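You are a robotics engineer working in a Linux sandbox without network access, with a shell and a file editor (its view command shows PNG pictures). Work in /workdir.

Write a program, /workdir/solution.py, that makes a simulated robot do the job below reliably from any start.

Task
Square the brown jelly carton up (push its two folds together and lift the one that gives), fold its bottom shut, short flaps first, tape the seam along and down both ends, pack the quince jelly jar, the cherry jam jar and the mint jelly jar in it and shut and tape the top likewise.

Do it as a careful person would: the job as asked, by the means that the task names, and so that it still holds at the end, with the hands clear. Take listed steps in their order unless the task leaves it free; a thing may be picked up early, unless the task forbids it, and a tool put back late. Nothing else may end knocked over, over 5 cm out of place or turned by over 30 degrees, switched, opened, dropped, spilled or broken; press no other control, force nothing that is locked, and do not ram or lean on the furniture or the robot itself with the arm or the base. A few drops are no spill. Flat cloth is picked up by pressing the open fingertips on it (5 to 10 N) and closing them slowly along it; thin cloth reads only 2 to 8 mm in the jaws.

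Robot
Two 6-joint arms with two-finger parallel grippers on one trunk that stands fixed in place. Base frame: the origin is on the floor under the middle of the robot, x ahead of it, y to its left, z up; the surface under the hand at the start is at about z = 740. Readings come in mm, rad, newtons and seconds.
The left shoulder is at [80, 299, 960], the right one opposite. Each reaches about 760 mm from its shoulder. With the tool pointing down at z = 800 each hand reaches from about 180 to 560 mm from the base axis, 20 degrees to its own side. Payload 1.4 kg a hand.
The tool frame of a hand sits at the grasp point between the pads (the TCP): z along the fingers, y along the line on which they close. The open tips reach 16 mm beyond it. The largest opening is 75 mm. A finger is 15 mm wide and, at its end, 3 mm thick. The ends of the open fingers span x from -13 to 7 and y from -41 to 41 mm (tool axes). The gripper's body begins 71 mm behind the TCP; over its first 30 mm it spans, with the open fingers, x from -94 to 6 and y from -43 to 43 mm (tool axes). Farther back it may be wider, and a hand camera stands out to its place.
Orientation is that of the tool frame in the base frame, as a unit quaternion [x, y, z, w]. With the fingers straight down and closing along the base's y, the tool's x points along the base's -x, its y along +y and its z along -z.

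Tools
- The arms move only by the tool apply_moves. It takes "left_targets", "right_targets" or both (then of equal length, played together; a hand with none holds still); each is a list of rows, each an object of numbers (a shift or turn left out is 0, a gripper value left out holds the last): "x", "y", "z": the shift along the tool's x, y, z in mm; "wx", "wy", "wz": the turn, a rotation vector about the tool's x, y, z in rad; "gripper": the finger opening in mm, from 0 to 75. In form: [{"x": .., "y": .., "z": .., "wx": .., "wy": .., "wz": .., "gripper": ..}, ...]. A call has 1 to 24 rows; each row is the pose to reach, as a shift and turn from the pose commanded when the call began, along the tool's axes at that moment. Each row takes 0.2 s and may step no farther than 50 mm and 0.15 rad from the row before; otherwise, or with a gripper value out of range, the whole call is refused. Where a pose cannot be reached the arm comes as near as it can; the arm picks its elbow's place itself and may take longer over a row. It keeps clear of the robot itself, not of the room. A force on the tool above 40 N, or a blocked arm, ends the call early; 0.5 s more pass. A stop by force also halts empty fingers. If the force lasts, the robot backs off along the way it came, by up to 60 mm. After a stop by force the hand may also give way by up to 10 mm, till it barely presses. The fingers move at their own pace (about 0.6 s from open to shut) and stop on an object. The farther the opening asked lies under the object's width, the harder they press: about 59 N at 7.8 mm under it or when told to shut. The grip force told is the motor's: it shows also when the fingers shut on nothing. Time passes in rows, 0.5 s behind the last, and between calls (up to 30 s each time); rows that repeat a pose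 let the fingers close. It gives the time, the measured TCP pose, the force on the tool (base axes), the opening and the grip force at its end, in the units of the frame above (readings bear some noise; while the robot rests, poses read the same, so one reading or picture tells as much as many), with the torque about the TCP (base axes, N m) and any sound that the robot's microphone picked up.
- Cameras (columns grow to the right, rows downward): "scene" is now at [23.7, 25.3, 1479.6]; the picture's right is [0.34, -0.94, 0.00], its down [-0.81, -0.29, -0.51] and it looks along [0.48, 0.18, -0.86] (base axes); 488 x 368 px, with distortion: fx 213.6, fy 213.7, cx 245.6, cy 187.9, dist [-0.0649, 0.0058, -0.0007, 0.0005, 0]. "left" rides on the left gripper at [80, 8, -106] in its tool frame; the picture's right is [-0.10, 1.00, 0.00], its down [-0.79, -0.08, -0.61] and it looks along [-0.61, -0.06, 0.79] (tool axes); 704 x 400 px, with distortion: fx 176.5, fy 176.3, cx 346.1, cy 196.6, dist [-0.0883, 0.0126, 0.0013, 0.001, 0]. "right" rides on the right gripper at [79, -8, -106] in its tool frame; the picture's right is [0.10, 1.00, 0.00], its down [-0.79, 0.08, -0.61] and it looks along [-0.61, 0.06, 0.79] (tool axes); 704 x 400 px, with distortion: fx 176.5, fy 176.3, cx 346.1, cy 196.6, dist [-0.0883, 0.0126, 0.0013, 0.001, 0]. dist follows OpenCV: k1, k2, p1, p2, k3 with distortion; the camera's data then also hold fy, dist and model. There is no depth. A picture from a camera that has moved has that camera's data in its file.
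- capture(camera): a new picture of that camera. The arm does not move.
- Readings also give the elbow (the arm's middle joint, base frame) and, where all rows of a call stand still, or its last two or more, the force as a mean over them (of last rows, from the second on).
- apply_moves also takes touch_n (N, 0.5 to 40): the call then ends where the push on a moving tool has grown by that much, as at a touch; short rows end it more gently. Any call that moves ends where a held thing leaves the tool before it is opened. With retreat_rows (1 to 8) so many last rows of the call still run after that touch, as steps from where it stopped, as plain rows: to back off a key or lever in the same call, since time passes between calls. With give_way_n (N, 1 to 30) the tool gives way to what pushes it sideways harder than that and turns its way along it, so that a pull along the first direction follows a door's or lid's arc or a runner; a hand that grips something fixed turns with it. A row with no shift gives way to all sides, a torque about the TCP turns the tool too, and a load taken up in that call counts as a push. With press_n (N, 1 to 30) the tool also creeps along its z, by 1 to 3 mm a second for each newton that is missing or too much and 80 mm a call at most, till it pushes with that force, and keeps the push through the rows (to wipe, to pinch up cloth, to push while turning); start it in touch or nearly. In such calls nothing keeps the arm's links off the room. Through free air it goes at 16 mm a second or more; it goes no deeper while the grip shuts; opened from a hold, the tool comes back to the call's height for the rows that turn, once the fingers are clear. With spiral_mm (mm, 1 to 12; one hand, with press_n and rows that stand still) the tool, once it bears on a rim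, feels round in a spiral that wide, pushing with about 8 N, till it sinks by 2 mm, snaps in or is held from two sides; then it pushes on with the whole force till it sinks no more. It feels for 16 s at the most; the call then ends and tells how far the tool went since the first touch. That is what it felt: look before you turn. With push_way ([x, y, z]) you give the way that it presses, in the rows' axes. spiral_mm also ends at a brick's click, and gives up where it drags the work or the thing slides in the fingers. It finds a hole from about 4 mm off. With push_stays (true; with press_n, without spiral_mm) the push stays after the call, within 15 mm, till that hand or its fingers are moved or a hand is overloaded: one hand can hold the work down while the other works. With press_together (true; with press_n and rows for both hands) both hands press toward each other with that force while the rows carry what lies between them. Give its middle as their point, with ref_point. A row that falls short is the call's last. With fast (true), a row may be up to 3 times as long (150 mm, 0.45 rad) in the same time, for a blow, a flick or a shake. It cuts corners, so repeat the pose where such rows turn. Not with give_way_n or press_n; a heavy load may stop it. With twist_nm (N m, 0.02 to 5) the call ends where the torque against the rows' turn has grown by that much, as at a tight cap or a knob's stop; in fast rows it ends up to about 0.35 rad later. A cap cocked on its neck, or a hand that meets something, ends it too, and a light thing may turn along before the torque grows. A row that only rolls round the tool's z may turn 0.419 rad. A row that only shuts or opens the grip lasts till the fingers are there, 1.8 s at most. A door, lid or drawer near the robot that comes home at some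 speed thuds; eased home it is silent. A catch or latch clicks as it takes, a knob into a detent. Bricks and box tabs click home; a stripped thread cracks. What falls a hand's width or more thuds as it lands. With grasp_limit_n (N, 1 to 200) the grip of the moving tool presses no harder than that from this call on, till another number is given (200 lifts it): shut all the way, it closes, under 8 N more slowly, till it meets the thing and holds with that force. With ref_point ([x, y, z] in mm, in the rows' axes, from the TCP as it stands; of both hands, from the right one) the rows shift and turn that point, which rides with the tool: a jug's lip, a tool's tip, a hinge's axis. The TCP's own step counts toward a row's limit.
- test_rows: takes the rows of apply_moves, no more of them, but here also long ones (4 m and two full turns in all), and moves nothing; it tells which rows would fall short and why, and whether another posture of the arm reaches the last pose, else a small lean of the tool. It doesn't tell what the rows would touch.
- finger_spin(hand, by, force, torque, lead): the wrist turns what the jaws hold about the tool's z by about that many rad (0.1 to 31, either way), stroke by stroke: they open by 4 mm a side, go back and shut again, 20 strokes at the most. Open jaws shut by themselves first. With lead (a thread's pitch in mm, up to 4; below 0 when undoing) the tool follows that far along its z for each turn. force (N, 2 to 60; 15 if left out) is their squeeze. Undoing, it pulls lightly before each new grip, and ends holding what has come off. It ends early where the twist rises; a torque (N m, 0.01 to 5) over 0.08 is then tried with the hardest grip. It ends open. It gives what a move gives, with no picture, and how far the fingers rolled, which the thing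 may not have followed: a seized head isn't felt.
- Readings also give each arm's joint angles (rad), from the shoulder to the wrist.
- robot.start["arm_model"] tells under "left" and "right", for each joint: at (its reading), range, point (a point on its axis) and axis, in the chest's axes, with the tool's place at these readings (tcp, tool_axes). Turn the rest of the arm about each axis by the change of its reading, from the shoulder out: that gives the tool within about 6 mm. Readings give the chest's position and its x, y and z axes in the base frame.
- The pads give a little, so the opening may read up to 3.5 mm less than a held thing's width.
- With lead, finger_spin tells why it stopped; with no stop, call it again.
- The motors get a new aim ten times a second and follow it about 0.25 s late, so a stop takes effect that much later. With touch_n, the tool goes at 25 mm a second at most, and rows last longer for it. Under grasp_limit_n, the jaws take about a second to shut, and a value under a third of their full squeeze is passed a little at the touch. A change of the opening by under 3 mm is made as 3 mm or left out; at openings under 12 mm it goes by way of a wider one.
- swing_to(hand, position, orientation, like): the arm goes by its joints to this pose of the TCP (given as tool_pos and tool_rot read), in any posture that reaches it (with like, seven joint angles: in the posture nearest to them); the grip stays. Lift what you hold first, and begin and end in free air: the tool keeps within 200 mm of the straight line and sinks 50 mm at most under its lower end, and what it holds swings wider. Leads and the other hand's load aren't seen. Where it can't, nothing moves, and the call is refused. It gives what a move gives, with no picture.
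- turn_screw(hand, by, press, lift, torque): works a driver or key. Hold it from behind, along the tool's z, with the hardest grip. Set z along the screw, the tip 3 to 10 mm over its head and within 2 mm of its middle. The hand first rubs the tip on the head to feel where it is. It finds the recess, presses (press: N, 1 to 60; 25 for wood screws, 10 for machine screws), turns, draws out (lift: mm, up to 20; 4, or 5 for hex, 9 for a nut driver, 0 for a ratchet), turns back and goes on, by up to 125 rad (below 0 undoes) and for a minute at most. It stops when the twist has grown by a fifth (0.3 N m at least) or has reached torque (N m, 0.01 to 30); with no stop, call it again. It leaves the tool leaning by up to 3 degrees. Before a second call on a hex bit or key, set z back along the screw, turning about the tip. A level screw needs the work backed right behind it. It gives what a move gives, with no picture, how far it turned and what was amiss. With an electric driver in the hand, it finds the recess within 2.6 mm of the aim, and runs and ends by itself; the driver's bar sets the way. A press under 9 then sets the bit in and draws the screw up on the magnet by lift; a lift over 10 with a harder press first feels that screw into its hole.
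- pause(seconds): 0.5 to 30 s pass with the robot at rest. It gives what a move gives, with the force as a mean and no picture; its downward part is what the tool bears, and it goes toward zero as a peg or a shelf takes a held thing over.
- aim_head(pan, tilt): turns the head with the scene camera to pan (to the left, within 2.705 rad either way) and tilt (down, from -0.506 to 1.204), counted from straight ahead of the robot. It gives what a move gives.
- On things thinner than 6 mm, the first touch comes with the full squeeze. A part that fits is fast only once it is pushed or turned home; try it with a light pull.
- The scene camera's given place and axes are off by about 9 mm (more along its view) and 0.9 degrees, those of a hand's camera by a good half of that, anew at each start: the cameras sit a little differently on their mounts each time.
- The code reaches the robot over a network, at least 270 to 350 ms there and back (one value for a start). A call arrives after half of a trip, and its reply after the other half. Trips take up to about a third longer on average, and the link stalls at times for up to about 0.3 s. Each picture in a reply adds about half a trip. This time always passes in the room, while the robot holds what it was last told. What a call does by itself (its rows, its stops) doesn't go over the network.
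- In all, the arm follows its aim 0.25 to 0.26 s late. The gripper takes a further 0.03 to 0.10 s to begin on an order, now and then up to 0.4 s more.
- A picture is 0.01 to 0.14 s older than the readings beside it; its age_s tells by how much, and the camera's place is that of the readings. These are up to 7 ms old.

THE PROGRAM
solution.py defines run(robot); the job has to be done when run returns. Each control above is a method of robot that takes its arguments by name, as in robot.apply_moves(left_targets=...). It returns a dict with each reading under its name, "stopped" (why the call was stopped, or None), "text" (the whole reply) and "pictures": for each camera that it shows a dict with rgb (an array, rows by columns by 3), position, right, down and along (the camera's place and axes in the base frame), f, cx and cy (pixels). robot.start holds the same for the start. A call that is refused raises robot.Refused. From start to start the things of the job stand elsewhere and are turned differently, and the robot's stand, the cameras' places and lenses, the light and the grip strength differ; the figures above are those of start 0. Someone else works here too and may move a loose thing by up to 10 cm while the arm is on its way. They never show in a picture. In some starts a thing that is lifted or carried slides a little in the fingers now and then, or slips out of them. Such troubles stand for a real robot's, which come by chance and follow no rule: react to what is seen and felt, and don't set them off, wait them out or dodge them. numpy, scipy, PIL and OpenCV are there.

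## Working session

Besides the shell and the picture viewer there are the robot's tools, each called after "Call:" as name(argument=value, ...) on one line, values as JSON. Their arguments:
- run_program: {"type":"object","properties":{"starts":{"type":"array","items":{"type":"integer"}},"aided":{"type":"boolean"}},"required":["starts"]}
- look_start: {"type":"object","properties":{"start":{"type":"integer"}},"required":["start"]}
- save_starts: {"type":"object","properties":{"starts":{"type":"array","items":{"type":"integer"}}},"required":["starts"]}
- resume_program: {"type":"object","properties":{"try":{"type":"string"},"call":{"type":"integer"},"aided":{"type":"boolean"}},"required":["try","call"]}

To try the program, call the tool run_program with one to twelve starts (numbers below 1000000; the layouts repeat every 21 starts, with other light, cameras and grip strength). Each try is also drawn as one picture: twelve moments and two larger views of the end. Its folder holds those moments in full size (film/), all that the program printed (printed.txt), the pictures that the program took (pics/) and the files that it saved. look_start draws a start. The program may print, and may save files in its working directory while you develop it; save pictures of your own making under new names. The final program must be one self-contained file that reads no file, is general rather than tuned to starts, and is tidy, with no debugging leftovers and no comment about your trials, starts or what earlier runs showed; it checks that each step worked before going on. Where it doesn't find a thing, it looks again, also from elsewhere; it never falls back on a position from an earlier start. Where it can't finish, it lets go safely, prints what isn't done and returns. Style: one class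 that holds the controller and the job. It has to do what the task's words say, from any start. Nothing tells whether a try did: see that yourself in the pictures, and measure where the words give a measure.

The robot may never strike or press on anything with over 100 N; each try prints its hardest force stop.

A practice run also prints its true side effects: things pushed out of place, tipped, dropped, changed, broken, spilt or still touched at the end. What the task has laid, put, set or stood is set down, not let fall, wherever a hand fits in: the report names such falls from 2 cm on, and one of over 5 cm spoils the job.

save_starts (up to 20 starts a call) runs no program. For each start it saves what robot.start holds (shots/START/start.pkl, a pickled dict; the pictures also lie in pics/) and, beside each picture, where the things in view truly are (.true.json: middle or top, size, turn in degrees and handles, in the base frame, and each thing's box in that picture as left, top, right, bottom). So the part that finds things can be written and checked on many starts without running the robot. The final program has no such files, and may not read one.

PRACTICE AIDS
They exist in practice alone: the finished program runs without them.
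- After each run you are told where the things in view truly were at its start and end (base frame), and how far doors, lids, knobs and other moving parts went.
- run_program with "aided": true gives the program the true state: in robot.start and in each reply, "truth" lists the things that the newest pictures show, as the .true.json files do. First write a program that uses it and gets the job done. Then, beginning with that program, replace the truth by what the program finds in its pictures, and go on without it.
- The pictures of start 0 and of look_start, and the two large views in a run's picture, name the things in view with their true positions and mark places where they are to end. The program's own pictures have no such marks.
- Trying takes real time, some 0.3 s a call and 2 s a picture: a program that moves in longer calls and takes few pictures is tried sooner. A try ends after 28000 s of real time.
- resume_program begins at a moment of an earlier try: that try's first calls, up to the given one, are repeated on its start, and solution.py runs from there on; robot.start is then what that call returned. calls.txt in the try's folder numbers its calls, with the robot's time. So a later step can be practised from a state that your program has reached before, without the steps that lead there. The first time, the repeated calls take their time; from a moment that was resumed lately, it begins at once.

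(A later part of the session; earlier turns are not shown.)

```bash
cd /workdir; cat > t/sum.sh <<'E'
for d in runs/$1_start*; do echo "--- $d $(grep '== END' $d/log.txt)"; awk '/^== /{s=$2} /TROUBLE|LIMIT|WITHDRAW|REFUSED|Traceback|Error/{print s": "$0} /!!/ && !/snap/ && !/stopped in row/{print s": "$0}' $d/log.txt | cut -c1-${2:-170} | head -${3:-14}; echo "   $(grep -E 'taped|flaps \[|hub_shift' $d/log.txt | sed 's/ true .*//; s/  */ /g' | cut -c1-32 | tr -d '\n')"; done
E
bash t/sum.sh 072
```

```text
--- runs/072_start22 == END call 674 t=1387
1: TROUBLE #29 the views of the carton disagree ['calibrate:1170']
    flaps [94. 96.] flaps [82. 88.] hub_shift [0.1 0.2 0.5] taped 1.0 taped 1.0 taped 1.0 flaps [62. 94.] flaps [88. 86.] hub_shift [1.5 0.2 5.2] taped 1.0 taped 1.0 taped 1.0
--- runs/072_start24 == END call 355 t=702
2: TROUBLE #88 the tape gun is not to be seen ['survey:1993', 'survey:1191', 'find_gun:1969', 'find_gun:1238']
2: TROUBLE #118 the tape gun is not to be seen ['survey:1993', 'survey:1191', 'find_gun:1969', 'find_gun:1238']
4: TROUBLE #184 the grip missed ['slide:1397', 'take_stock:1246', 'clear_jars:1324', 'shift_jar:1292', 'take_jar:1276', 'pick:1972', 'pick:997']
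4:    !! #202 apply_moves None ["right hand out of reach, approached as far as the arm can: row 3 (row 3: the arm would meet the robot's body; short by 4.0 mm and 0.0 rad
4: TROUBLE #202 a pose was out of reach ['slide:1397', 'take_stock:1246', 'clear_jars:1324', 'shift_jar:1295', 'put:1012', 'release:1974', 'release:1006', 'follow:882', '
4: TROUBLE #241 the tape gun is not to be seen ['slide:1397', 'take_stock:1245', 'find_gun:1969', 'find_gun:1238']
4: TROUBLE #273 the tape gun is not to be seen ['slide:1397', 'take_stock:1245', 'find_gun:1969', 'find_gun:1238']
4: TROUBLE #354 the tape gun is not to be seen ['slide:1397', 'take_stock:1245', 'find_gun:1969', 'find_gun:1238']
   
--- runs/072_start25 == END call 545 t=1102
    flaps [ 92. 100.] flaps [84. 88.] hub_shift [ 1.5 0.4 -0.1] taped 1.0 taped 1.0 taped 1.0 flaps [60. 94.] flaps [88. 84.] hub_shift [-1.6 -0.2 -1.1] taped 1.0 taped 1.0 taped 1.0
--- runs/072_start26 == END call 544 t=1103
    flaps [92. 94.] flaps [86. 90.] hub_shift [ 1.2 -0.4 -2.4] taped 1.0 taped 1.0 taped 1.0 flaps [60. 96.] flaps [88. 98.] hub_shift [-1.1 -0.1 0.9] taped 1.0 taped 1.0 taped 1.0
--- runs/072_start30 == END call 667 t=1322
16: TROUBLE #493 stopped in row 4 (right hand): the held thing left the tool; the commanded pose is now the measured one ['seal:1770', 'tape:1797', 'take_gun:1741', 'pick
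16:    !! #495 apply_moves None ["left hand out of reach, approached as far as the arm can: row 1 (row 1: the arm can't take that pose from this posture; short by 0.0 mm 
16: WITHDRAW FAILED a pose was out of reach
16: TROUBLE #535 a pose is out of reach ['seal:1770', 'tape:1797', 'take_gun:1741', 'pick:1972', 'pick:992', 'follow:882', 'move:875']
16: TROUBLE #563 a pose is out of reach ['seal:1770', 'tape:1797', 'take_gun:1732', 'travel:972']
    flaps [94. 82.] flaps [94. 88.] hub_shift [ 2.6 0.4 -6.2] taped 1.0 taped 0.5833333333333334 taped 1.0 flaps [60. 96.] flaps [84. 78.] flaps [48. 48.] flaps [82. 78.] flaps [50. 54.] flaps [82. 78.] flaps [50. 54.] flaps [82. 78.] hub_shift [-1.5 -0.2 3.5] taped 1.0 taped 1.0 taped 1.0
--- runs/072_start33 == END call 410 t=786
7: TROUBLE #283 a jar is not to be seen ['square_up:1492', 'take_stock:1244', 'find_jars:1967', 'find_jars:1220']
7: TROUBLE #311 a jar is not to be seen ['square_up:1492', 'take_stock:1244', 'find_jars:1967', 'find_jars:1220']
7: TROUBLE #343 a jar is not to be seen ['square_up:1492', 'take_stock:1244', 'find_jars:1967', 'find_jars:1220']
7: TROUBLE #373 a jar is not to be seen ['square_up:1492', 'take_stock:1244', 'find_jars:1967', 'find_jars:1220']
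7: TROUBLE #408 the jar is not where it was ['square_up:1492', 'take_stock:1246', 'clear_jars:1324', 'shift_jar:1292', 'take_jar:1275']
   
--- runs/072_start34 == END call 530 t=1074
    flaps [98. 96.] flaps [84. 90.] hub_shift [ 2.5 0. -2.9] taped 1.0 taped 1.0 taped 1.0 flaps [60. 94.] flaps [88. 88.] hub_shift [ 1. 0.2 -3.9] taped 1.0 taped 1.0 taped 1.0
--- runs/072_start37 == END call 572 t=1170
    flaps [92. 94.] flaps [82. 86.] hub_shift [ 1.4 -0.8 -0.7] taped 1.0 taped 1.0 taped 1.0 flaps [60. 98.] flaps [86. 98.] hub_shift [ 0.5 -0.8 0.6] taped 1.0 taped 1.0 taped 1.0
```

View /workdir/runs/072_start25/film.png

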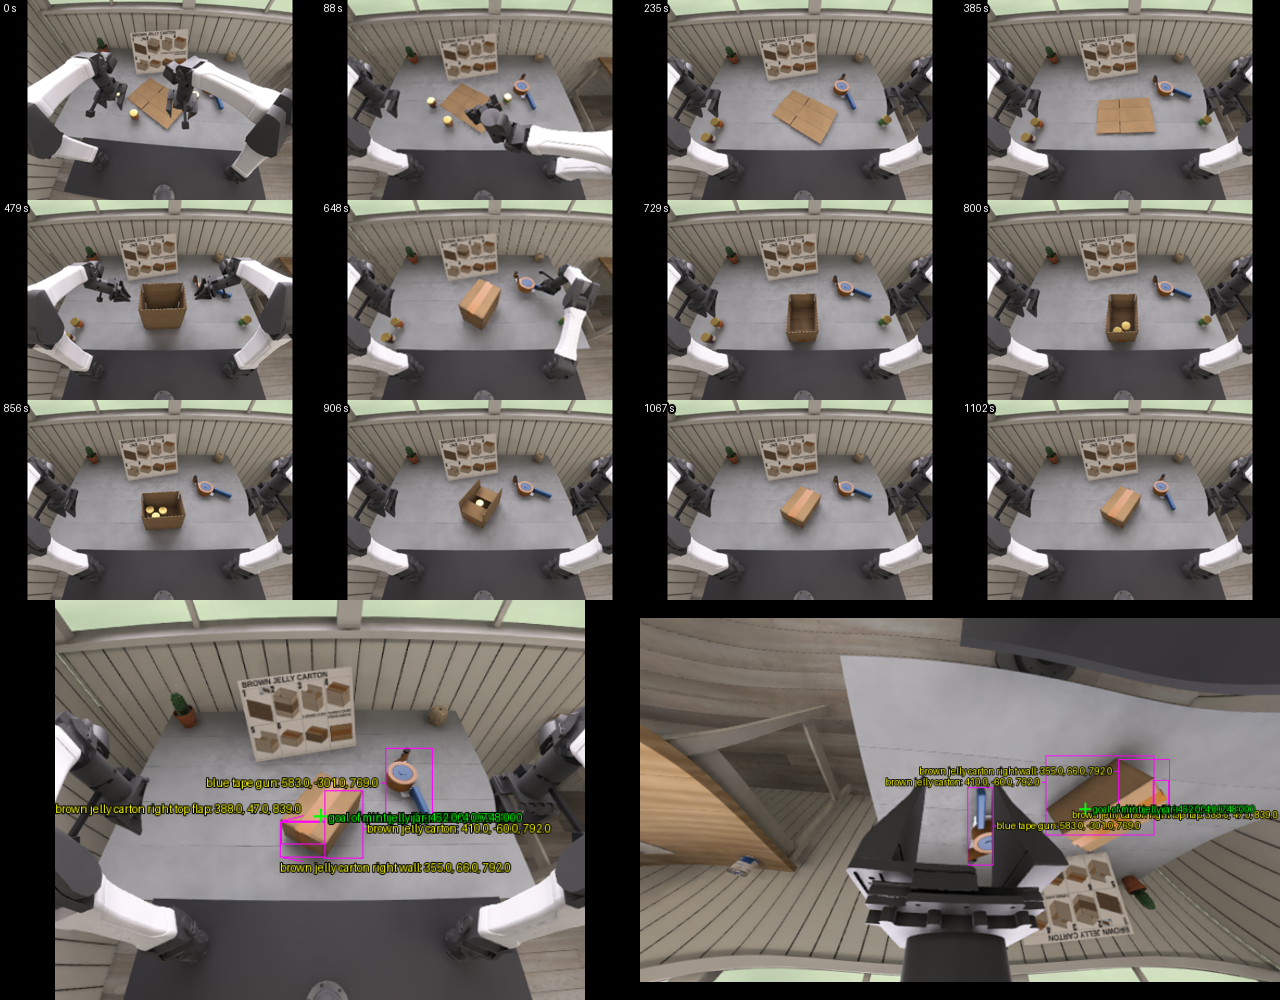

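```bash
cd /workdir && wc -l src/* && cat src/d_job.py
```

```text
  285 src/a_geometry.py
  376 src/b_vision.py
   95 src/c_ways.py
  490 src/d_job.py
  635 src/e_steps.py
 1881 total


# ---------------------------------------------------------------- the job

PARK = {hand: Way(vec(280, 430 * SIDE[hand], 1000), leaning(EX, 0)) for hand in HANDS}
HEAD_POLE = vec(*[(0, 0, z, 50) for z in range(900, 1500, 60)])
LEVERS = vec(450, 400, 350, 250, 200, 150)      # mm / rad, to compare the lengths of moves
FRICTION = vec(0.4, 0.5, 0.5, 0.2, 0.07, 0.07)  # N m, of the joints
GRID = plan_view(vec(500, 0), 1000, 10, TABLE)[50:170]
REACH = np.min([norm((GRID - FOOT[hand])[..., :2]) for hand in HANDS], 0)
AWKWARD = np.maximum(np.abs(REACH - 325) - 45, 0)   # how far a place is from the ring that is best reached
TAPING_GRIP = gun_grip(-50, 20, True)
# Each jar's place along and across the carton and the fingers' lean. One end stays free for its flap to dip into.
SLOTS = {'quince': (76, -23, 10), 'cherry': (46, 24, 4), 'mint': (-4, -18, 0)}
TRIES = 5
AJAR, SQUARE = 33, 78       # the walls' angle from which the jaws fit round a fold, and from which it counts as square
# The walls' angle, the push on the two folds, and the lifting fingertip's place up its wall and off it.
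POP = [(6, 10), (6, 22), (8, 22), (10, 21), (15, 17), (22, 12), (32, 9), (45, 6, 148, 3), (55, 4, 145, 4), (70, 3, 140, 5),
       (80, 3, 139, 5), (90, 3, 138, 5)]
# Angle and push on the left and on the right short flap. They are bent well past level, as they spring back.
FOLD = [(a, push, a, push) for a, push in ((0, 0), (10, 2), (20, 4), (35, 5), (50, 5), (70, 5), (90, 5))]
CREASE = {'stilted': [(a, 3.5, a, 3.5) for a in (110, 125, 140, 150)],
          'upright': [(98, 6, 100, 5)] + [(98, 12, a, 5) for a in (105, 120, 135, 148)]}
# The roller's place along the seam and above the carton, the gun's tilt, and its push along the seam and down.
RUN_UP = [(-150, -60, -8, 0, 0), (-140, -60, -8, 0, 0), (-132, -60, -8, 0, 0)]
FIRST_END = [(-125, -60, -8, 1, 0), (-125, -60, -8, 5, 0), (-125, -8, -8, 5, 0), (-125, -6, -8, 0, 0),
             (-128, 18, -6, 0, 0), (-102, 18, 0, 0, 0), (-102, 13, 0, 0, 1), (-102, 13, 0, 0, 5), (-48, 13, 5, 0, 5)]
SEAM = [(-20, 13, 12, 0, 5), (10, 13, 22, 0, 5), (50, 13, 35, 0, 5), (85, 13, 46, 0, 5), (106, 13, 52, 0, 5),
        (107, 13, 52, 0, 0), (110, 17, 54, 0, 0)]
OVER_EDGE = [(133, 15, 54, 0, 0), (133, -14, 54, 0, 0), (125, -14, 54, -1, 0)]
LAST_END = [(125, -14, 54, -5, 0), (125, -62, 54, -5, 0), (125, -62, 46, -5, 0), (125, -62, 40, -5, 0)]


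class CartonPacker:
    """Controls the arms and does the job. A step that goes wrong raises RuntimeError and is begun again."""

    def __init__(self, robot):
        self.robot, self.reading = robot, robot.start
        self.random = np.random.default_rng(0)
        self.estimate, self.covariance = np.zeros(len(SPREAD)), np.diag(SPREAD ** 2)
        self.mounts = {'scene': (NONE, np.eye(3))}
        for hand in HANDS:
            view, (p, R) = make_view(robot.start['pictures'][hand]), chain(hand, self.joints(hand))[:2]
            self.mounts[hand] = (view.eye - p) @ R, R.T @ view.axes
        self.held = dict.fromkeys(HANDS)
        self.command, self.goal, self.bias, self.in_step = {}, {}, {}, {}
        self.rest()
        self.stance, self.guesses, self.pictures = 'lying', [], {}
        self.floor = JAR_TOP + 15
        self.table = np.zeros(GRID.shape[:2])
        self.site = self.free = self.hidden = self.gun = self.gun_home = self.gun_stand = None
        self.jars, self.packed, self.tries, self.snapped = {}, {}, 0, False

    # ------------------------------------------------------------ moving

    def joints(self, hand):
        return np.delete(self.reading[hand + '_joint angles'], 2).astype(float)

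    def opening(self, hand):
        return self.reading[hand + '_grip_width']

    def errors(self, hand):
        return self.estimate[PARTS[hand]]

    def loads(self, hand):
        return self.held[hand].loads if self.held[hand] else []

    def balls(self, hand, q, opening):
        held = self.held[hand].balls if self.held[hand] else ()
        return arm_balls(true_chain(hand, self.errors(hand), q, self.loads(hand)), opening, held)

    def solve(self, hand, p, R, forces=()):
        return true_solve(hand, self.errors(hand), p, R, [*self.loads(hand), *forces])

    def rest(self, hands=HANDS):
        """Takes the measured poses for the commanded ones, as the robot does when it stops."""
        for hand in hands:
            self.command[hand], self.bias[hand], self.in_step[hand] = self.joints(hand), np.zeros(6), False
            self.goal[hand] = Way(*true_chain(hand, self.errors(hand), self.joints(hand), self.loads(hand))[:2])

    def aim(self, hand, q, forces=()):
        """The command under which the soft joints come to these angles."""
        lag = torques(hand, q, [*self.loads(hand), *forces]) / STIFFNESS
        return np.clip(q - lag + self.bias[hand], LOWER + 0.01, UPPER - 0.01)

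    def play(self, tracks, **options):
        """Runs through each hand's list of joint commands and openings."""
        rows, last = {hand: [] for hand in tracks}, dict(self.command)
        for points in zip(*tracks.values()):
            count = max(row_count(hand, last[hand], q) for hand, (q, _) in zip(tracks, points))
            for hand, (q, grip) in zip(tracks, points):
                rows[hand] += [(angles, grip) for angles in np.linspace(last[hand], q, count + 1)[1:]]
                last[hand] = q
        for first in range(0, max(map(len, rows.values())), 20):
            targets = {}
            for hand in rows:
                p0, R0 = chain(hand, self.command[hand])[:2]
                targets[hand + '_targets'] = listed = []
                for self.command[hand], grip in rows[hand][first:first + 20]:
                    p, R = chain(hand, self.command[hand])[:2]
                    row = dict(zip(('x', 'y', 'z', 'wx', 'wy', 'wz'), np.r_[(p - p0) @ R0, rotvec(R0.T @ R)].tolist()))
                    listed.append(row if grip is None else dict(row, gripper=float(grip)))
            self.reading, self.pictures = self.robot.apply_moves(**targets, **options), {}
            self.snapped |= 'snap' in self.reading['text']
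            if self.reading['stopped'] or 'out of reach' in self.reading['text']:
                self.rest(HANDS if self.reading['stopped'] else rows)
                raise RuntimeError(self.reading['stopped'] or 'a pose was out of reach')

    def move(self, *stages, step=36, swing=0.12, **options):
        """Moves in straight lines through stages, each of which gives a way for the same hands."""
        tracks, last = {hand: [] for hand in stages[0]}, self.goal
        for stage in stages:
            count = max(max(norm(way.p - last[hand].p) / step, angle_between(way.R, last[hand].R) / swing,
                            (norm(way.force) - norm(last[hand].force)) / 2.5, 1) for hand, way in stage.items())
            for share, hand in product(np.linspace(0, 1, int(np.ceil(count)) + 1)[1:], stage):
                p, R, forces = between(last[hand], stage[hand], share)
                q, margin = self.solve(hand, p, R, forces)
                if margin < -0.1:
                    raise RuntimeError('a pose is out of reach')
                tracks[hand].append((self.aim(hand, q, forces), stage[hand].grip))
            last = stage
        self.goal.update(last)
        self.play(tracks, **options)

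    def follow(self, hand, *ways, **options):
        self.move(*[{hand: way} for way in ways], **options)

    def wait(self, seconds):
        self.reading = self.robot.pause(seconds=seconds)

    def settle(self, hand):
        """Takes out most of the lag that friction has left."""
        self.bias[hand] += 0.7 * (self.solve(hand, *self.goal[hand][:2])[0] - self.joints(hand))
        self.follow(hand, self.goal[hand])

    def felt(self, hand, point=TIP):
        """Where a point of the hand is, given the force on it that the joints' lag shows."""
        q, loads = self.joints(hand), self.loads(hand)
        torque = STIFFNESS * (q - self.command[hand]) - torques(hand, q, loads)
        slopes = np.array([torques(hand, q, [(point, axis)]) / FRICTION for axis in np.eye(3)])
        force = np.linalg.lstsq(slopes.T, torque / FRICTION, rcond=None)[0]
        p, R = true_chain(hand, self.errors(hand), q, [*loads, (point, force)])[:2]
        return p + R @ point

    # ------------------------------------------------------------ finding a free path

    def things(self, skip=None):
        """Balls that cover the loose things on the table."""
        balls = {name: jar_balls(at) for name, at in self.jars.items()} | ({'gun': gun_balls(*self.gun)} if self.gun else {})
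        return np.concatenate([HEAD_POLE] + [balls[name] for name in balls if skip not in (name, 'all')])

    def clearance(self, hand, q, opening, skip=None):
        """The least distance from the arm at these joint angles to anything else."""
        centres, radii = self.balls(hand, q, opening)
        other = np.column_stack(self.balls(OTHER[hand], self.joints(OTHER[hand]), self.opening(OTHER[hand])))
        x, y, z = np.moveaxis(centres, -1, 0)
        gaps = [z - self.floor, ball_distance(self.things(skip), centres), ball_distance(other, centres) - 10]
        if skip not in ('carton', 'all'):
            gaps.append(panel_distance(self.panels(), centres))
        # There may be walls beside the table.
        over = [self.on_map(self.table, at) for at in (centres, centres + np.maximum(400 - x, 0)[..., None] * EX)]
        gaps.append(np.max([560 - np.abs(y), *over], 0))
        gaps = np.min(gaps, 0) - radii
        base = np.hypot(np.maximum(x - 130, 0), np.maximum(z - 900, 0)) - radii
        own = norm(centres[..., :-8, None, :] - centres[..., None, -3:, :]) - radii[:-8, None] - radii[-3:]
        return np.min([gaps.min(-1), base[..., :-4].min(-1), own.min((-1, -2))], 0)

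    def room(self, hand, options, skip=None):
        """For each list of ways, how far it keeps from things and, at 100 mm a rad, from the joints' limits."""
        q, margin = self.solve(hand, *(np.array([[way[k] for way in ways] for ways in options]) for k in (0, 1)))
        room = 100 * margin.min(1)
        if (room > 0).any():
            clearance = self.clearance(hand, q[room > 0], options[0][0].grip, skip).min(1)
            room[room > 0] = np.minimum(room[room > 0], 2 * clearance + 10)
        return room

    def route(self, hand, start, end, opening):
        """Joint angles to pass through from start to end: the shortest free path among nodes scattered near both."""
        ends = np.array([start, end])
        p, R = chain(hand, ends)[:2]
        near = np.minimum(self.clearance(hand, ends, opening), 15) - 3
        nodes = [ends, [solve(hand, *PARK[hand][:2])[0]]]
        for up, back, out in product((0, 60, 130), (0, 70), (0, 120)):
            nodes.append(solve(hand, p + up * UP - back * R[..., 2] + out * SIDE[hand] * EY, R)[0])
        nodes = np.concatenate(nodes)
        swung = np.c_[nodes[np.arange(len(nodes)) % 2 ^ 1, 0], nodes[:, 1:]]
        nodes = np.r_[nodes, swung, np.tile(nodes, (4, 1)) + self.random.normal(0, 0.25, (4 * len(nodes), 6))]

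        def free(q):
            away = norm(((q[:, None] - ends) * LEVERS))
            return self.clearance(hand, q, opening) > np.minimum((near + 0.1 * away).min(1), 15)

        usable = free(nodes) & (nodes > LOWER + 0.05).all(1) & (nodes < UPPER - 0.05).all(1) & (nodes[:, 2] > 0.45)
        nodes = np.r_[ends, nodes[2:][usable[2:]]]
        lengths, checked = norm((nodes[:, None] - nodes) * LEVERS) + 60, set()
        for _ in range(1500):
            before, path = dijkstra(lengths, indices=0, return_predecessors=True)[1], [1]
            while path[0] > 0:
                path.insert(0, before[path[0]])
            if path[0] < 0:
                break
            for a, b in set(zip(path, path[1:])) - checked:
                if not free(np.linspace(nodes[a], nodes[b], int(lengths[a, b] / 20))).all():
                    lengths[a, b] = lengths[b, a] = np.inf
                    break
                checked.add((a, b))
            else:
                return nodes[path[1:]]
        raise RuntimeError('there is no free path')

    def travel(self, hand, way):
        """Goes through free air to a way."""
        start = self.solve(hand, *self.goal[hand][:2])[0]
        end, margin = self.solve(hand, way.p, way.R)
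        if margin < -0.1:
            raise RuntimeError('a pose is out of reach')
        nodes = self.route(hand, start, end, max(self.opening(hand), way.grip or 0))
        self.goal[hand], self.bias[hand] = way, np.zeros(6)
        self.play({hand: [(self.aim(hand, q), way.grip) for q in nodes]})

    def park(self, *hands):
        """Takes the hands out of the way, and there renews a commanded pose that a stop has left uncertain."""
        for hand in hands or HANDS:
            if norm(self.goal[hand].p - PARK[hand].p) > 1:
                self.travel(hand, PARK[hand])
            if not self.in_step[hand]:
                p, R = chain(hand, self.command[hand])[:2]
                self.reading = self.robot.swing_to(hand=hand, position=p.tolist(),
                                                   orientation=Rotation.from_matrix(R).as_quat().tolist())
                self.in_step[hand] = True

    # ------------------------------------------------------------ holding things

    def pick(self, hand, way, squeeze, width, balls, weight, balance):
        """Goes to a grip, closes on a thing of the given width and lifts it."""
        self.follow(hand, backed(way, 0, 52), step=15)
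        self.settle(hand)
        self.follow(hand, way, step=11)
        self.follow(hand, *[way._replace(grip=0)] * 2, grasp_limit_n=squeeze)
        if abs(self.opening(hand) - width) > 5:
            raise RuntimeError('the grip missed')
        self.held[hand] = SimpleNamespace(origin=way, balls=np.c_[(balls[:, :3] - way.p) @ way.R, balls[:, 3]],
                                          loads=[((balance - way.p) @ way.R, -weight * UP)])
        self.follow(hand, backed(way._replace(grip=None), 35), step=15)

    def release(self, hand, way):
        """Lets the held thing down the last bit of the way and opens."""
        self.follow(hand, backed(way._replace(grip=None), 14), step=15)
        self.held[hand].loads = []
        self.follow(hand, way._replace(grip=None), step=6)
        self.follow(hand, way, way, grasp_limit_n=200)
        self.held[hand] = None

    def put(self, hand, way):
        self.travel(hand, backed(way._replace(grip=None), 35))
        self.release(hand, way)
        self.follow(hand, backed(way, 25, 65))

    def withdraw(self):
        """Puts back what is held, and takes the hands off whatever they touch."""
        for hand in HANDS:
            if self.opening(hand) < 10:
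                self.held[hand] = None
        self.move(raised(self.goal, 0))
        for hand in sorted(HANDS, key=lambda hand: self.held[hand] is not None):
            if self.held[hand]:
                self.put(hand, self.held[hand].origin)
            elif self.clearance(hand, self.joints(hand), self.opening(hand)) < 25:
                way = self.goal[hand]._replace(grip=min(75, self.opening(hand) + 15))
                away = [way for way in (backed(way, 10, 50), backed(way, 80, 50)) if self.solve(hand, *way[:2])[1] > -0.1]
                self.follow(hand, way, *away, step=20, grasp_limit_n=200)
        self.park()

    # ------------------------------------------------------------ looking

    def look(self, name):
        """A camera's view; a new picture is taken if the robot has moved since the last."""
        if name not in self.pictures:
            if name != 'scene':
                self.wait(0.5)
            self.pictures[name] = view = make_view(self.robot.capture(camera=name)['pictures'][name])
            view.name, view.told = name, (view.eye, view.axes)
            view.arms = {hand: (self.joints(hand), self.opening(hand)) for hand in HANDS}
            if name != 'scene':
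                view.q, view.loads = self.joints(name), self.loads(name)
        return self.placed(self.pictures[name])

    def placed(self, view):
        """The view with its camera, and the parts of the robot that may be in its way, as now calibrated."""
        view.mount = self.mounts[view.name]
        place_camera(view, self.estimate)
        balls = np.concatenate([np.column_stack(self.balls(hand, *view.arms[hand]))[:8 if hand == view.name else None]
                                for hand in HANDS])
        view.balls = balls[:, :3], balls[:, 3]
        return view

    def viewpoints(self, hand, target, count, direction=None):
        """Well spread ways from which the hand's camera sees the target, in an order that keeps the moves short."""
        q = self.random.uniform((-0.6, -0.3, 0.7, -1.35, 0.3, -1.85), (1.3, 1.1, 2.4, 1.35, 2.8, 1.85), (60000, 6))
        p, R = true_chain(hand, self.errors(hand), q)[:2]
        eye = p + R @ self.mounts[hand][0]
        rays = unit(target - eye)
        good = (dot(rays, R[..., 2]) > cos(22 if direction is None else 50)) & (eye[:, 2] > 920) & (norm(target - eye) < 480)
        if direction is not None:
            good &= (np.abs(dot(rays, R[..., 0]) + 0.1) < 0.25) & (rays @ direction > 0.45)
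        good &= (p[:, 2] > 880) & (SIDE[hand] * p[:, 1] > -120)
        good[good] = self.clearance(hand, q[good], 75) > 25
        if not good.any():
            raise RuntimeError('there is no place to look from')
        q, p, R, chosen = q[good], p[good], R[good], [0]
        while len(chosen) < count:
            chosen.append(norm(q[:, None] - q[chosen]).min(1).argmax())
        last = self.joints(hand)
        while chosen:
            k = chosen.pop(norm((q[chosen] - last) * LEVERS).argmin())
            last = q[k]
            yield Way(p[k], R[k], 75)

    def views(self, target):
        """Views from the parked robot, and after them, for as long as more are asked for, from elsewhere."""
        self.park()
        for name in ('scene', *HANDS):
            yield self.look(name)
        for hand in HANDS:
            for way in self.viewpoints(hand, level(target, TABLE) + 120 * SIDE[hand] * EY, 3):
                self.travel(hand, way)
                yield self.look(hand)
            yield self.look('scene')
            self.park(hand)

    @property
    def carton(self):
        return self.estimate[CARTON]

    def panels(self):
        return carton_panels(self.stance, self.carton)

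    def carton_frame(self):
        """The carton's middle, and the level directions along and across it."""
        return carton_middle(self.stance, self.carton), heading(self.carton[2]), heading(self.carton[2] + 90)

    def expect(self, stance, state):
        """Believes the carton to be in a new state. The old one stays a guess until it has been seen."""
        self.guesses.append((self.stance, self.carton))
        self.stance, self.estimate[CARTON] = stance, state

    def fit(self, view, stance, state):
        estimate, spread = self.estimate.copy(), np.zeros(len(SPREAD))
        estimate[CARTON], spread[CARTON] = state, np.r_[15, 15, 5, 5, np.full(8, 3)]
        if stance == 'lying' and state[WALL_ANGLE] < 5:
            estimate[CARTON[WALL_ANGLE]], spread[CARTON[WALL_ANGLE:]] = FLAT, 0
        estimate, _, share = refine(self.placed(view), stance, estimate, np.diag(spread ** 2))
        return share, stance, estimate[CARTON]

    def measure(self, view):
        """The best fit of the carton to a view, looked for farther off if it isn't where it is thought to be."""
        fits = [self.fit(view, self.stance, self.carton)]
        if fits[0][0] < 0.75:
            blob, turns = carton_blob(self.placed(view)), np.arange(-90, 90, 10)[:, None] * (np.arange(12) == 2)
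            for stance, state in [(self.stance, self.carton), *self.guesses]:
                laid = max((overlay(view, blob, stance, state + by) for by in turns), key=lambda found: found[0])[1]
                fits += [self.fit(view, stance, guess) for guess in (state, laid)]
        return max(fits, key=lambda fit: fit[0])

    def locate(self):
        """Measures the carton with the scene camera; failing that, with the hands parked and from elsewhere."""
        share, stance, state = self.measure(self.look('scene'))
        views = self.views(self.carton)
        while share < 0.6:
            view = next(views, None)
            if view is None:
                raise RuntimeError('the carton is not to be seen')
            share, stance, state = self.measure(view)
        self.stance, self.estimate[CARTON], self.guesses = stance, state, []

    def confirm(self):
        """Makes sure that the carton has stayed put while the hands came."""
        share, _, state = self.measure(self.look('scene'))
        if share > 0.65 and (norm(state[:2] - self.carton[:2]) > 8 or abs(state[2] - self.carton[2]) > 4):
            self.estimate[CARTON] = state
            raise RuntimeError('the carton has moved')

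    def find_flat_carton(self):
        """Finds the flat carton, and by its slots which way round it lies."""
        self.park()
        self.reading, self.pictures = self.robot.aim_head(pan=0, tilt=1.0), {}
        self.estimate[CARTON] = np.r_[450, 0, -90, FLAT, np.zeros(8)]
        self.locate()
        view, turned = self.look('scene'), self.carton + 180 * (np.arange(12) == 2)
        if slot_depth(view, turned) > slot_depth(view, self.carton):
            self.estimate[CARTON] = turned
            self.locate()

    def calibrate(self):
        """Finds the errors of arms and cameras from many views of the flat carton."""
        for hand in HANDS:
            self.locate()
            views = [self.look('scene')]
            for way in self.viewpoints(hand, carton_middle('lying', self.carton), 7):
                self.travel(hand, way)
                views.append(self.look(hand))
            self.park(hand)
            self.confirm()
            self.mounts[hand] = camera_mount(views[1:])
            before, covariance, fitting = self.estimate, self.covariance.copy(), 0
            covariance[CARTON] = covariance[:, CARTON] = 0
            covariance[CARTON[:3], CARTON[:3]] = vec(20, 20, 6) ** 2
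            for view in views:
                *update, share = refine(self.placed(view), 'lying', self.estimate, covariance)
                if share > 0.55:
                    (self.estimate, covariance), fitting = update, fitting + 1
            if fitting < 6:
                self.estimate = before
                raise RuntimeError('the views of the carton disagree')
            self.covariance = covariance
            self.follow(hand, PARK[hand])

    def on_map(self, image, points):
        cells = np.clip(np.round((points - GRID[0, 0])[..., :2] / 10).astype(int), 0, np.array(GRID.shape[:2]) - 1)
        return image[cells[..., 0], cells[..., 1]]

    def survey(self):
        """Maps the table, finds the things on it, and chooses places for the work and for the gun."""
        views = self.views(self.carton)
        bare = np.any([bare_table(next(views), GRID) for _ in range(3)], 0) & (GRID[..., 0] > 180)
        bare = cv2.morphologyEx(bare.astype(np.uint8), cv2.MORPH_OPEN, np.ones((5, 5), np.uint8))
        covered = panel_distance(self.panels(), GRID) < 30
        labels = cv2.connectedComponents(bare | covered)[1]
        bare = (bare > 0) & (labels == self.on_map(labels, level(self.carton, TABLE)))
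        if not bare.any():
            raise RuntimeError('the table is not to be seen')
        hull = cv2.fillConvexPoly(np.zeros(bare.shape, np.uint8), cv2.convexHull(np.argwhere(bare)[:, ::-1]), 1)
        self.table = 10 * cv2.distanceTransform(hull, cv2.DIST_L2, 5)
        self.find_jars()
        self.find_gun()
        covered |= ball_distance(self.things(), GRID + 25 * UP) < 40
        self.free = 10 * cv2.distanceTransform(hull & (bare | covered), cv2.DIST_L2, 5)
        self.hidden = ~in_sight(self.look('scene'), GRID + 72 * UP)
        sites = GRID[self.table >= min(125, self.table.max())]
        self.site = sites[norm(sites - vec(390, 0, TABLE)).argmin()] - vec(390, 0, TABLE)
        self.floor, self.gun_home = TABLE, self.gun

    def find_jars(self):
        """Finds the jars that aren't packed; tells them apart at first by colour, later by where they last were."""
        names, finds = [name for name in SLOTS if name not in self.packed], []

        def known(group):
            return any(norm(group[0].at - at) < 25 for at in self.jars.values())

        for count, view in enumerate(self.views(vec(450, 0)) if names else ()):
            finds += [jar for jar in find_jars(view, vec(480, 0), 700) if jar.slant < 2.3
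                      and max(self.on_map(self.table, jar.at + vec([0], [35]) * EX)) > 15
                      and panel_distance(self.panels(), jar.at - 30 * UP) > 24 and self.place_in_carton(jar.at) is None]
            groups, left = [], sorted(finds, key=lambda jar: jar.slant)
            while left:
                groups.append([jar for jar in left if norm(jar.at - left[0].at) < 35])
                left = [jar for jar in left if norm(jar.at - left[0].at) >= 35]
            groups = [group for group in groups if known(group) or count >= 2 and len(group) > 1]
            groups = sorted(groups, key=lambda group: -known(group) - sum(jar.score for jar in group))[:len(names)]
            if len(groups) == len(names):
                break
        else:
            if names:
                raise RuntimeError('a jar is not to be seen')
            return
        places = np.array([group[0].at for group in groups])
        if self.jars:
            costs = norm(np.array([self.jars[name] for name in names])[:, None] - places)
        else:
            green, orange = np.array([np.median([(jar.green, jar.orange) for jar in group], 0) for group in groups]).T
            costs = np.array([-orange, 0 * orange, -1e4 * green])
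        self.jars = dict(zip(names, places[linear_sum_assignment(costs)[1]]))
        self.park()

    def find_gun(self):
        for view in self.views(vec(500, -300)):
            guns = find_gun(view, vec(550, -250), 600)
            if guns:
                gun = max(guns, key=lambda gun: gun.score)
                self.gun = gun.at, gun.axes
                return self.park()
        raise RuntimeError('the tape gun is not to be seen')

    def take_stock(self):
        """Finds everything again, and clears away jars that stand in the way."""
        self.park()
        self.locate()
        self.find_jars()
        self.find_gun()
        self.clear_jars()
```

```bash
cd /workdir && cat build.sh && cat t/sum.sh && cat dev/hook.py
```

```text
#!/bin/bash
# build.sh final | build.sh dev "LAST=5; RESUME=('063_start6',3); VERBOSE=(6,)"
cd /workdir; cat src/a_geometry.py src/b_vision.py src/c_ways.py src/d_job.py src/e_steps.py > solution.py
if [ "$1" = dev ]; then cat dev/hook.py >> solution.py; echo "LAST=99; RESUME=None; VERBOSE=(); $2" >> solution.py; fi
python3 -m py_compile solution.py; wc -l solution.py
for d in runs/$1_start*; do echo "--- $d $(grep '== END' $d/log.txt)"; awk '/^== /{s=$2} /TROUBLE|LIMIT|WITHDRAW|REFUSED|Traceback|Error/{print s": "$0} /!!/ && !/snap/ && !/stopped in row/{print s": "$0}' $d/log.txt | cut -c1-${2:-170} | head -${3:-14}; echo "   $(grep -E 'taped|flaps \[|hub_shift' $d/log.txt | sed 's/ true .*//; s/  */ /g' | cut -c1-32 | tr -d '\n')"; done


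import pickle, glob, os, traceback, time, json
import sys, types
sys.modules['waymod'] = types.ModuleType('waymod'); sys.modules['waymod'].Way = Way; Way.__module__ = 'waymod'
np.set_printoptions(precision=1, suppress=True, linewidth=200)
START = int(os.getcwd().split('start')[-1].split('_')[0]) if 'start' in os.getcwd() else -1


class Rec:
    def __init__(s, robot):
        s._r = robot; s.start = robot.start; s.Refused = robot.Refused; s._f = open('calls.pkl', 'wb'); s.n = 0; s.truth = robot.start.get('truth', [])
        s._dump('start', {}, robot.start)
    def _dump(s, name, kw, r):
        pickle.dump((name, kw, r), s._f); s._f.flush()
    def __getattr__(s, name):
        def f(**kw):
            try: r = getattr(s._r, name)(**kw)
            except s.Refused as e:
                LOG('REFUSED', name, str(e)[:300]); raise
            s.n += 1; s._dump(name, kw, r)
            if 'truth' in r: s.truth = r['truth']
            extra = [l for l in r['text'].split('\n') if not l.startswith(('left_', 'right_', 'chest', 'head', 'clock', 'stops so far')) and 'joints allow' not in l and l.strip() and l.replace('rip', '').strip(', ') != 'heard:']
            if name != 'capture' and (extra or r.get('stopped')): LOG('   !! #%d' % s.n, name, str(r.get('stopped'))[:200], [e[:220] for e in extra])
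            return r
        return f


LOGF = None; SEEN = {}
def LOG(*a): print(*a, file=LOGF, flush=True)


def true_state(things, psi_hint=None):
    T = {t['name'].replace('brown jelly carton ', ''): t for t in things}
    a = [T[k]['now'] if k != 'back wall' else 180 - T[k]['now'] for k in ('left wall', 'right wall', 'back wall') if k in T]
    deg = a[0] if a else 90; e = vec(cos(deg), 0, sin(deg)); mid = {'front': -75 * e, 'right': 110 * EX, 'back': 75 * e, 'left': -110 * EX}; A = []; B = []; fl = []
    for k, m in mid.items():
        h = 50.5 if k in ('front', 'back') else 46.75
        if k + ' wall' in T: A.append(m * 1.015); B.append(T[k + ' wall']['centre'])
        for e2, sg in (('bottom', -1), ('top', 1)):
            n = '%s %s flap' % (k, e2)
            if n in T: A.append(m + sg * h * EY); B.append(T[n]['pivot']); fl.append('%s%s=%d' % (k[0], e2[0], T[n]['now']))
    if 'brown jelly carton' in T: A.append(mid['front']); B.append(T['brown jelly carton']['centre'])
    if len(A) < 3: return None
    A = np.array(A); B = np.array(B, float); R = Rotation.align_vectors(B - B.mean(0), A - A.mean(0))[0].as_matrix(); o = B.mean(0) - R @ A.mean(0)
    psi = bearing(R[:, 0]) if abs(R[2, 0]) < .9 else bearing(R[:, 1]) - 90
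    if psi_hint is not None: psi = psi_hint + wrap(psi - psi_hint, 180)
    return o, psi, deg, np.degrees(np.arccos(np.abs(R[2]).max())), ' '.join(f for f in fl if not f.endswith('=0'))


def logging(f):
    def g(*a):
        r = f(*a); LOG('  ' + f.__name__, r); return r
    return g


taped, hub_shift = logging(taped), logging(hub_shift)


class Dev(CartonPacker):
    snapped = False
    verbose = False
    def tr(self):
        t = true_state(self.robot.truth, self.carton[2])
        return 'true %s %.1f open %.0f tilt %.0f %s' % t if t else ''
    def tthings(self):
        return ' '.join('%s%s%s' % (t['name'].split()[0][:4], np.array(t['centre']).astype(int), ('t%d' % t['tilt'] if t.get('tilt') else '') + ('y%d' % t['yaw'] if 'gun' in t['name'] else '')) for t in self.robot.truth if 'jar' in t['name'] or 'gun' in t['name'])
    def once(self, text, key, value):
        old = SEEN.get(key); SEEN[key] = value
        if old is None or len(old) != len(value) or len(value) and np.abs(old - value).max() > 3: LOG('  #%d' % self.robot.n, text)
    def measure(self, view):
        f = super().measure(view)
        self.once('measure %s %.2f %s %s | %s' % (view.name, f[0], f[1], f[2][:4], self.tr()), 'm', np.r_[f[2][:4], 25 * f[0]]); return f
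    def pop_open(self):
        fit = self.fit
        def logged(*a):
            f = fit(*a); LOG('  fit %.2f' % f[0], f[2][:4]); return f
        self.fit = logged
        try: super().pop_open()
        finally: del self.fit
    def count_as_packed(self, *a):
        r = super().count_as_packed(*a); LOG('  packed', r, self.packed, self.tthings()); return r
    def read_flaps(self, *a):
        f = super().read_flaps(*a); LOG('  flaps', f, self.tr()); return f
    def find_jars(self):
        super().find_jars(); self.once('jars ' + ' '.join('%s%s' % (k[:4], v[:2]) for k, v in self.jars.items()) + ' | ' + self.tthings(), 'j', np.ravel(list(self.jars.values())))
    def find_gun(self):
        super().find_gun(); self.once('gun %s %.0f %.0f | %s' % (self.gun[0].round(-0), bearing(self.gun[1][:, 0]), self.gun[1][2, 2], self.tthings().split('] ')[-1]), 'g', self.gun[0])
    def pick(self, hand, way, *a):
        LOG('  #%d pick' % self.robot.n, hand, way.p, 'z', way.R[:, 2].round(2).tolist(), '|', self.tthings())
        super().pick(hand, way, *a); LOG('    width', self.opening(hand))
    def release(self, hand, way):
        LOG('  #%d release' % self.robot.n, hand, way.p, 'width', self.opening(hand)); super().release(hand, way)
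    def route(self, hand, start, end, opening):
        t = time.process_time(); r = super().route(hand, start, end, opening)
        if len(r) > 2 or time.process_time() - t > 1: LOG('  route', hand, len(r), '%.1fs' % (time.process_time() - t), chain(hand, end)[0])
        return r
    def aim(self, hand, q, forces=()):
        m = np.minimum(q - LOWER, UPPER - q)
        if m.min() < self.worst[0]: self.worst = (m.min(), hand, m.argmin(), chain(hand, q)[0])
        return super().aim(hand, q, forces)
    def play(self, tracks, **o):
        if self.worst[0] < 0: LOG('  LIMIT %.2f' % self.worst[0], *self.worst[1:])
        self.worst = (9,)
        super().play(tracks, **o)
        if self.verbose: LOG('    #%d' % self.robot.n, *['%s %s lag %s' % (h[0], self.goal[h].p.round(), (self.felt(h) - self.goal[h].p - self.goal[h].R @ TIP).round()) for h in tracks], self.tr())
    def withdraw(self):
        try: super().withdraw()
        except Exception as e:
            LOG('WITHDRAW FAILED', e); raise
    def survey(self):
        super().survey(); LOG('  site', self.site)
        cv2.imwrite('map.png', np.dstack([np.minimum(self.table, 255), np.minimum(self.free * 2, 255), 255 * (self.table > 0)]).astype(np.uint8)[::-1, ::-1])
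    def work(self, first=0, last=99):
        self.worst = (9,); self.first = first; self.last = last; self.index = first - 1
        super().work()
    def steps(self):
        return super().steps()[self.first:self.last]
    def attempt(self, step, *a):
        self.index += 1
        pickle.dump(({k: v for k, v in self.__dict__.items() if k != 'robot'}, self.robot.n), open('state_%02d.pkl' % self.index, 'wb'))
        LOG('== %d %s call %d t=%.0f cpu=%.0f' % (self.index, CartonPacker.steps(self)[self.index][0], self.robot.n, self.reading['clock'], time.process_time()))
        self.verbose = self.index in VERBOSE
        return super().attempt(self.logged(step), *a)
    def logged(self, step):
        def f(*a):
            try: step(*a)
            except Exception as e:
                LOG('TROUBLE #%d' % self.robot.n, str(e)[:200], ['%s:%d' % (f.name, f.lineno) for f in traceback.extract_tb(sys.exc_info()[2])][1:]); raise
        return f


def run(robot):
    global LOGF
    LOGF = open('log.txt', 'w')
    job = Dev(Rec(robot)) if not RESUME else Dev.__new__(Dev)
    first = 0
    if RESUME:
        job.robot = Rec(robot); first = RESUME[-1]
        state, job.robot.n = pickle.load(open(glob.glob('/workdir/runs/%s*start%d/state_%02d.pkl' % (RESUME[0], START, RESUME[1]))[0], 'rb'))
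        job.__dict__.update(state)
        for k in ('table', 'free', 'hidden'):
            a = getattr(job, k)
            if a is not None and a.shape == (161, 161): setattr(job, k, np.pad(a[30:150], ((0, 0), (20, 20)), 'edge'))
        if isinstance(job.packed, list): job.packed = {n: vec(*SLOTS[n][:2]) for n in job.packed}
    try:
        job.work(first, LAST)
    except Exception:
        LOG(traceback.format_exc()); raise
    job.index += 1
    pickle.dump(({k: v for k, v in job.__dict__.items() if k != 'robot'}, job.robot.n), open('state_%02d.pkl' % job.index, 'wb'))
    LOG('== END call %d t=%.0f' % (job.robot.n, job.reading['clock']))


NOTE = LOG
```

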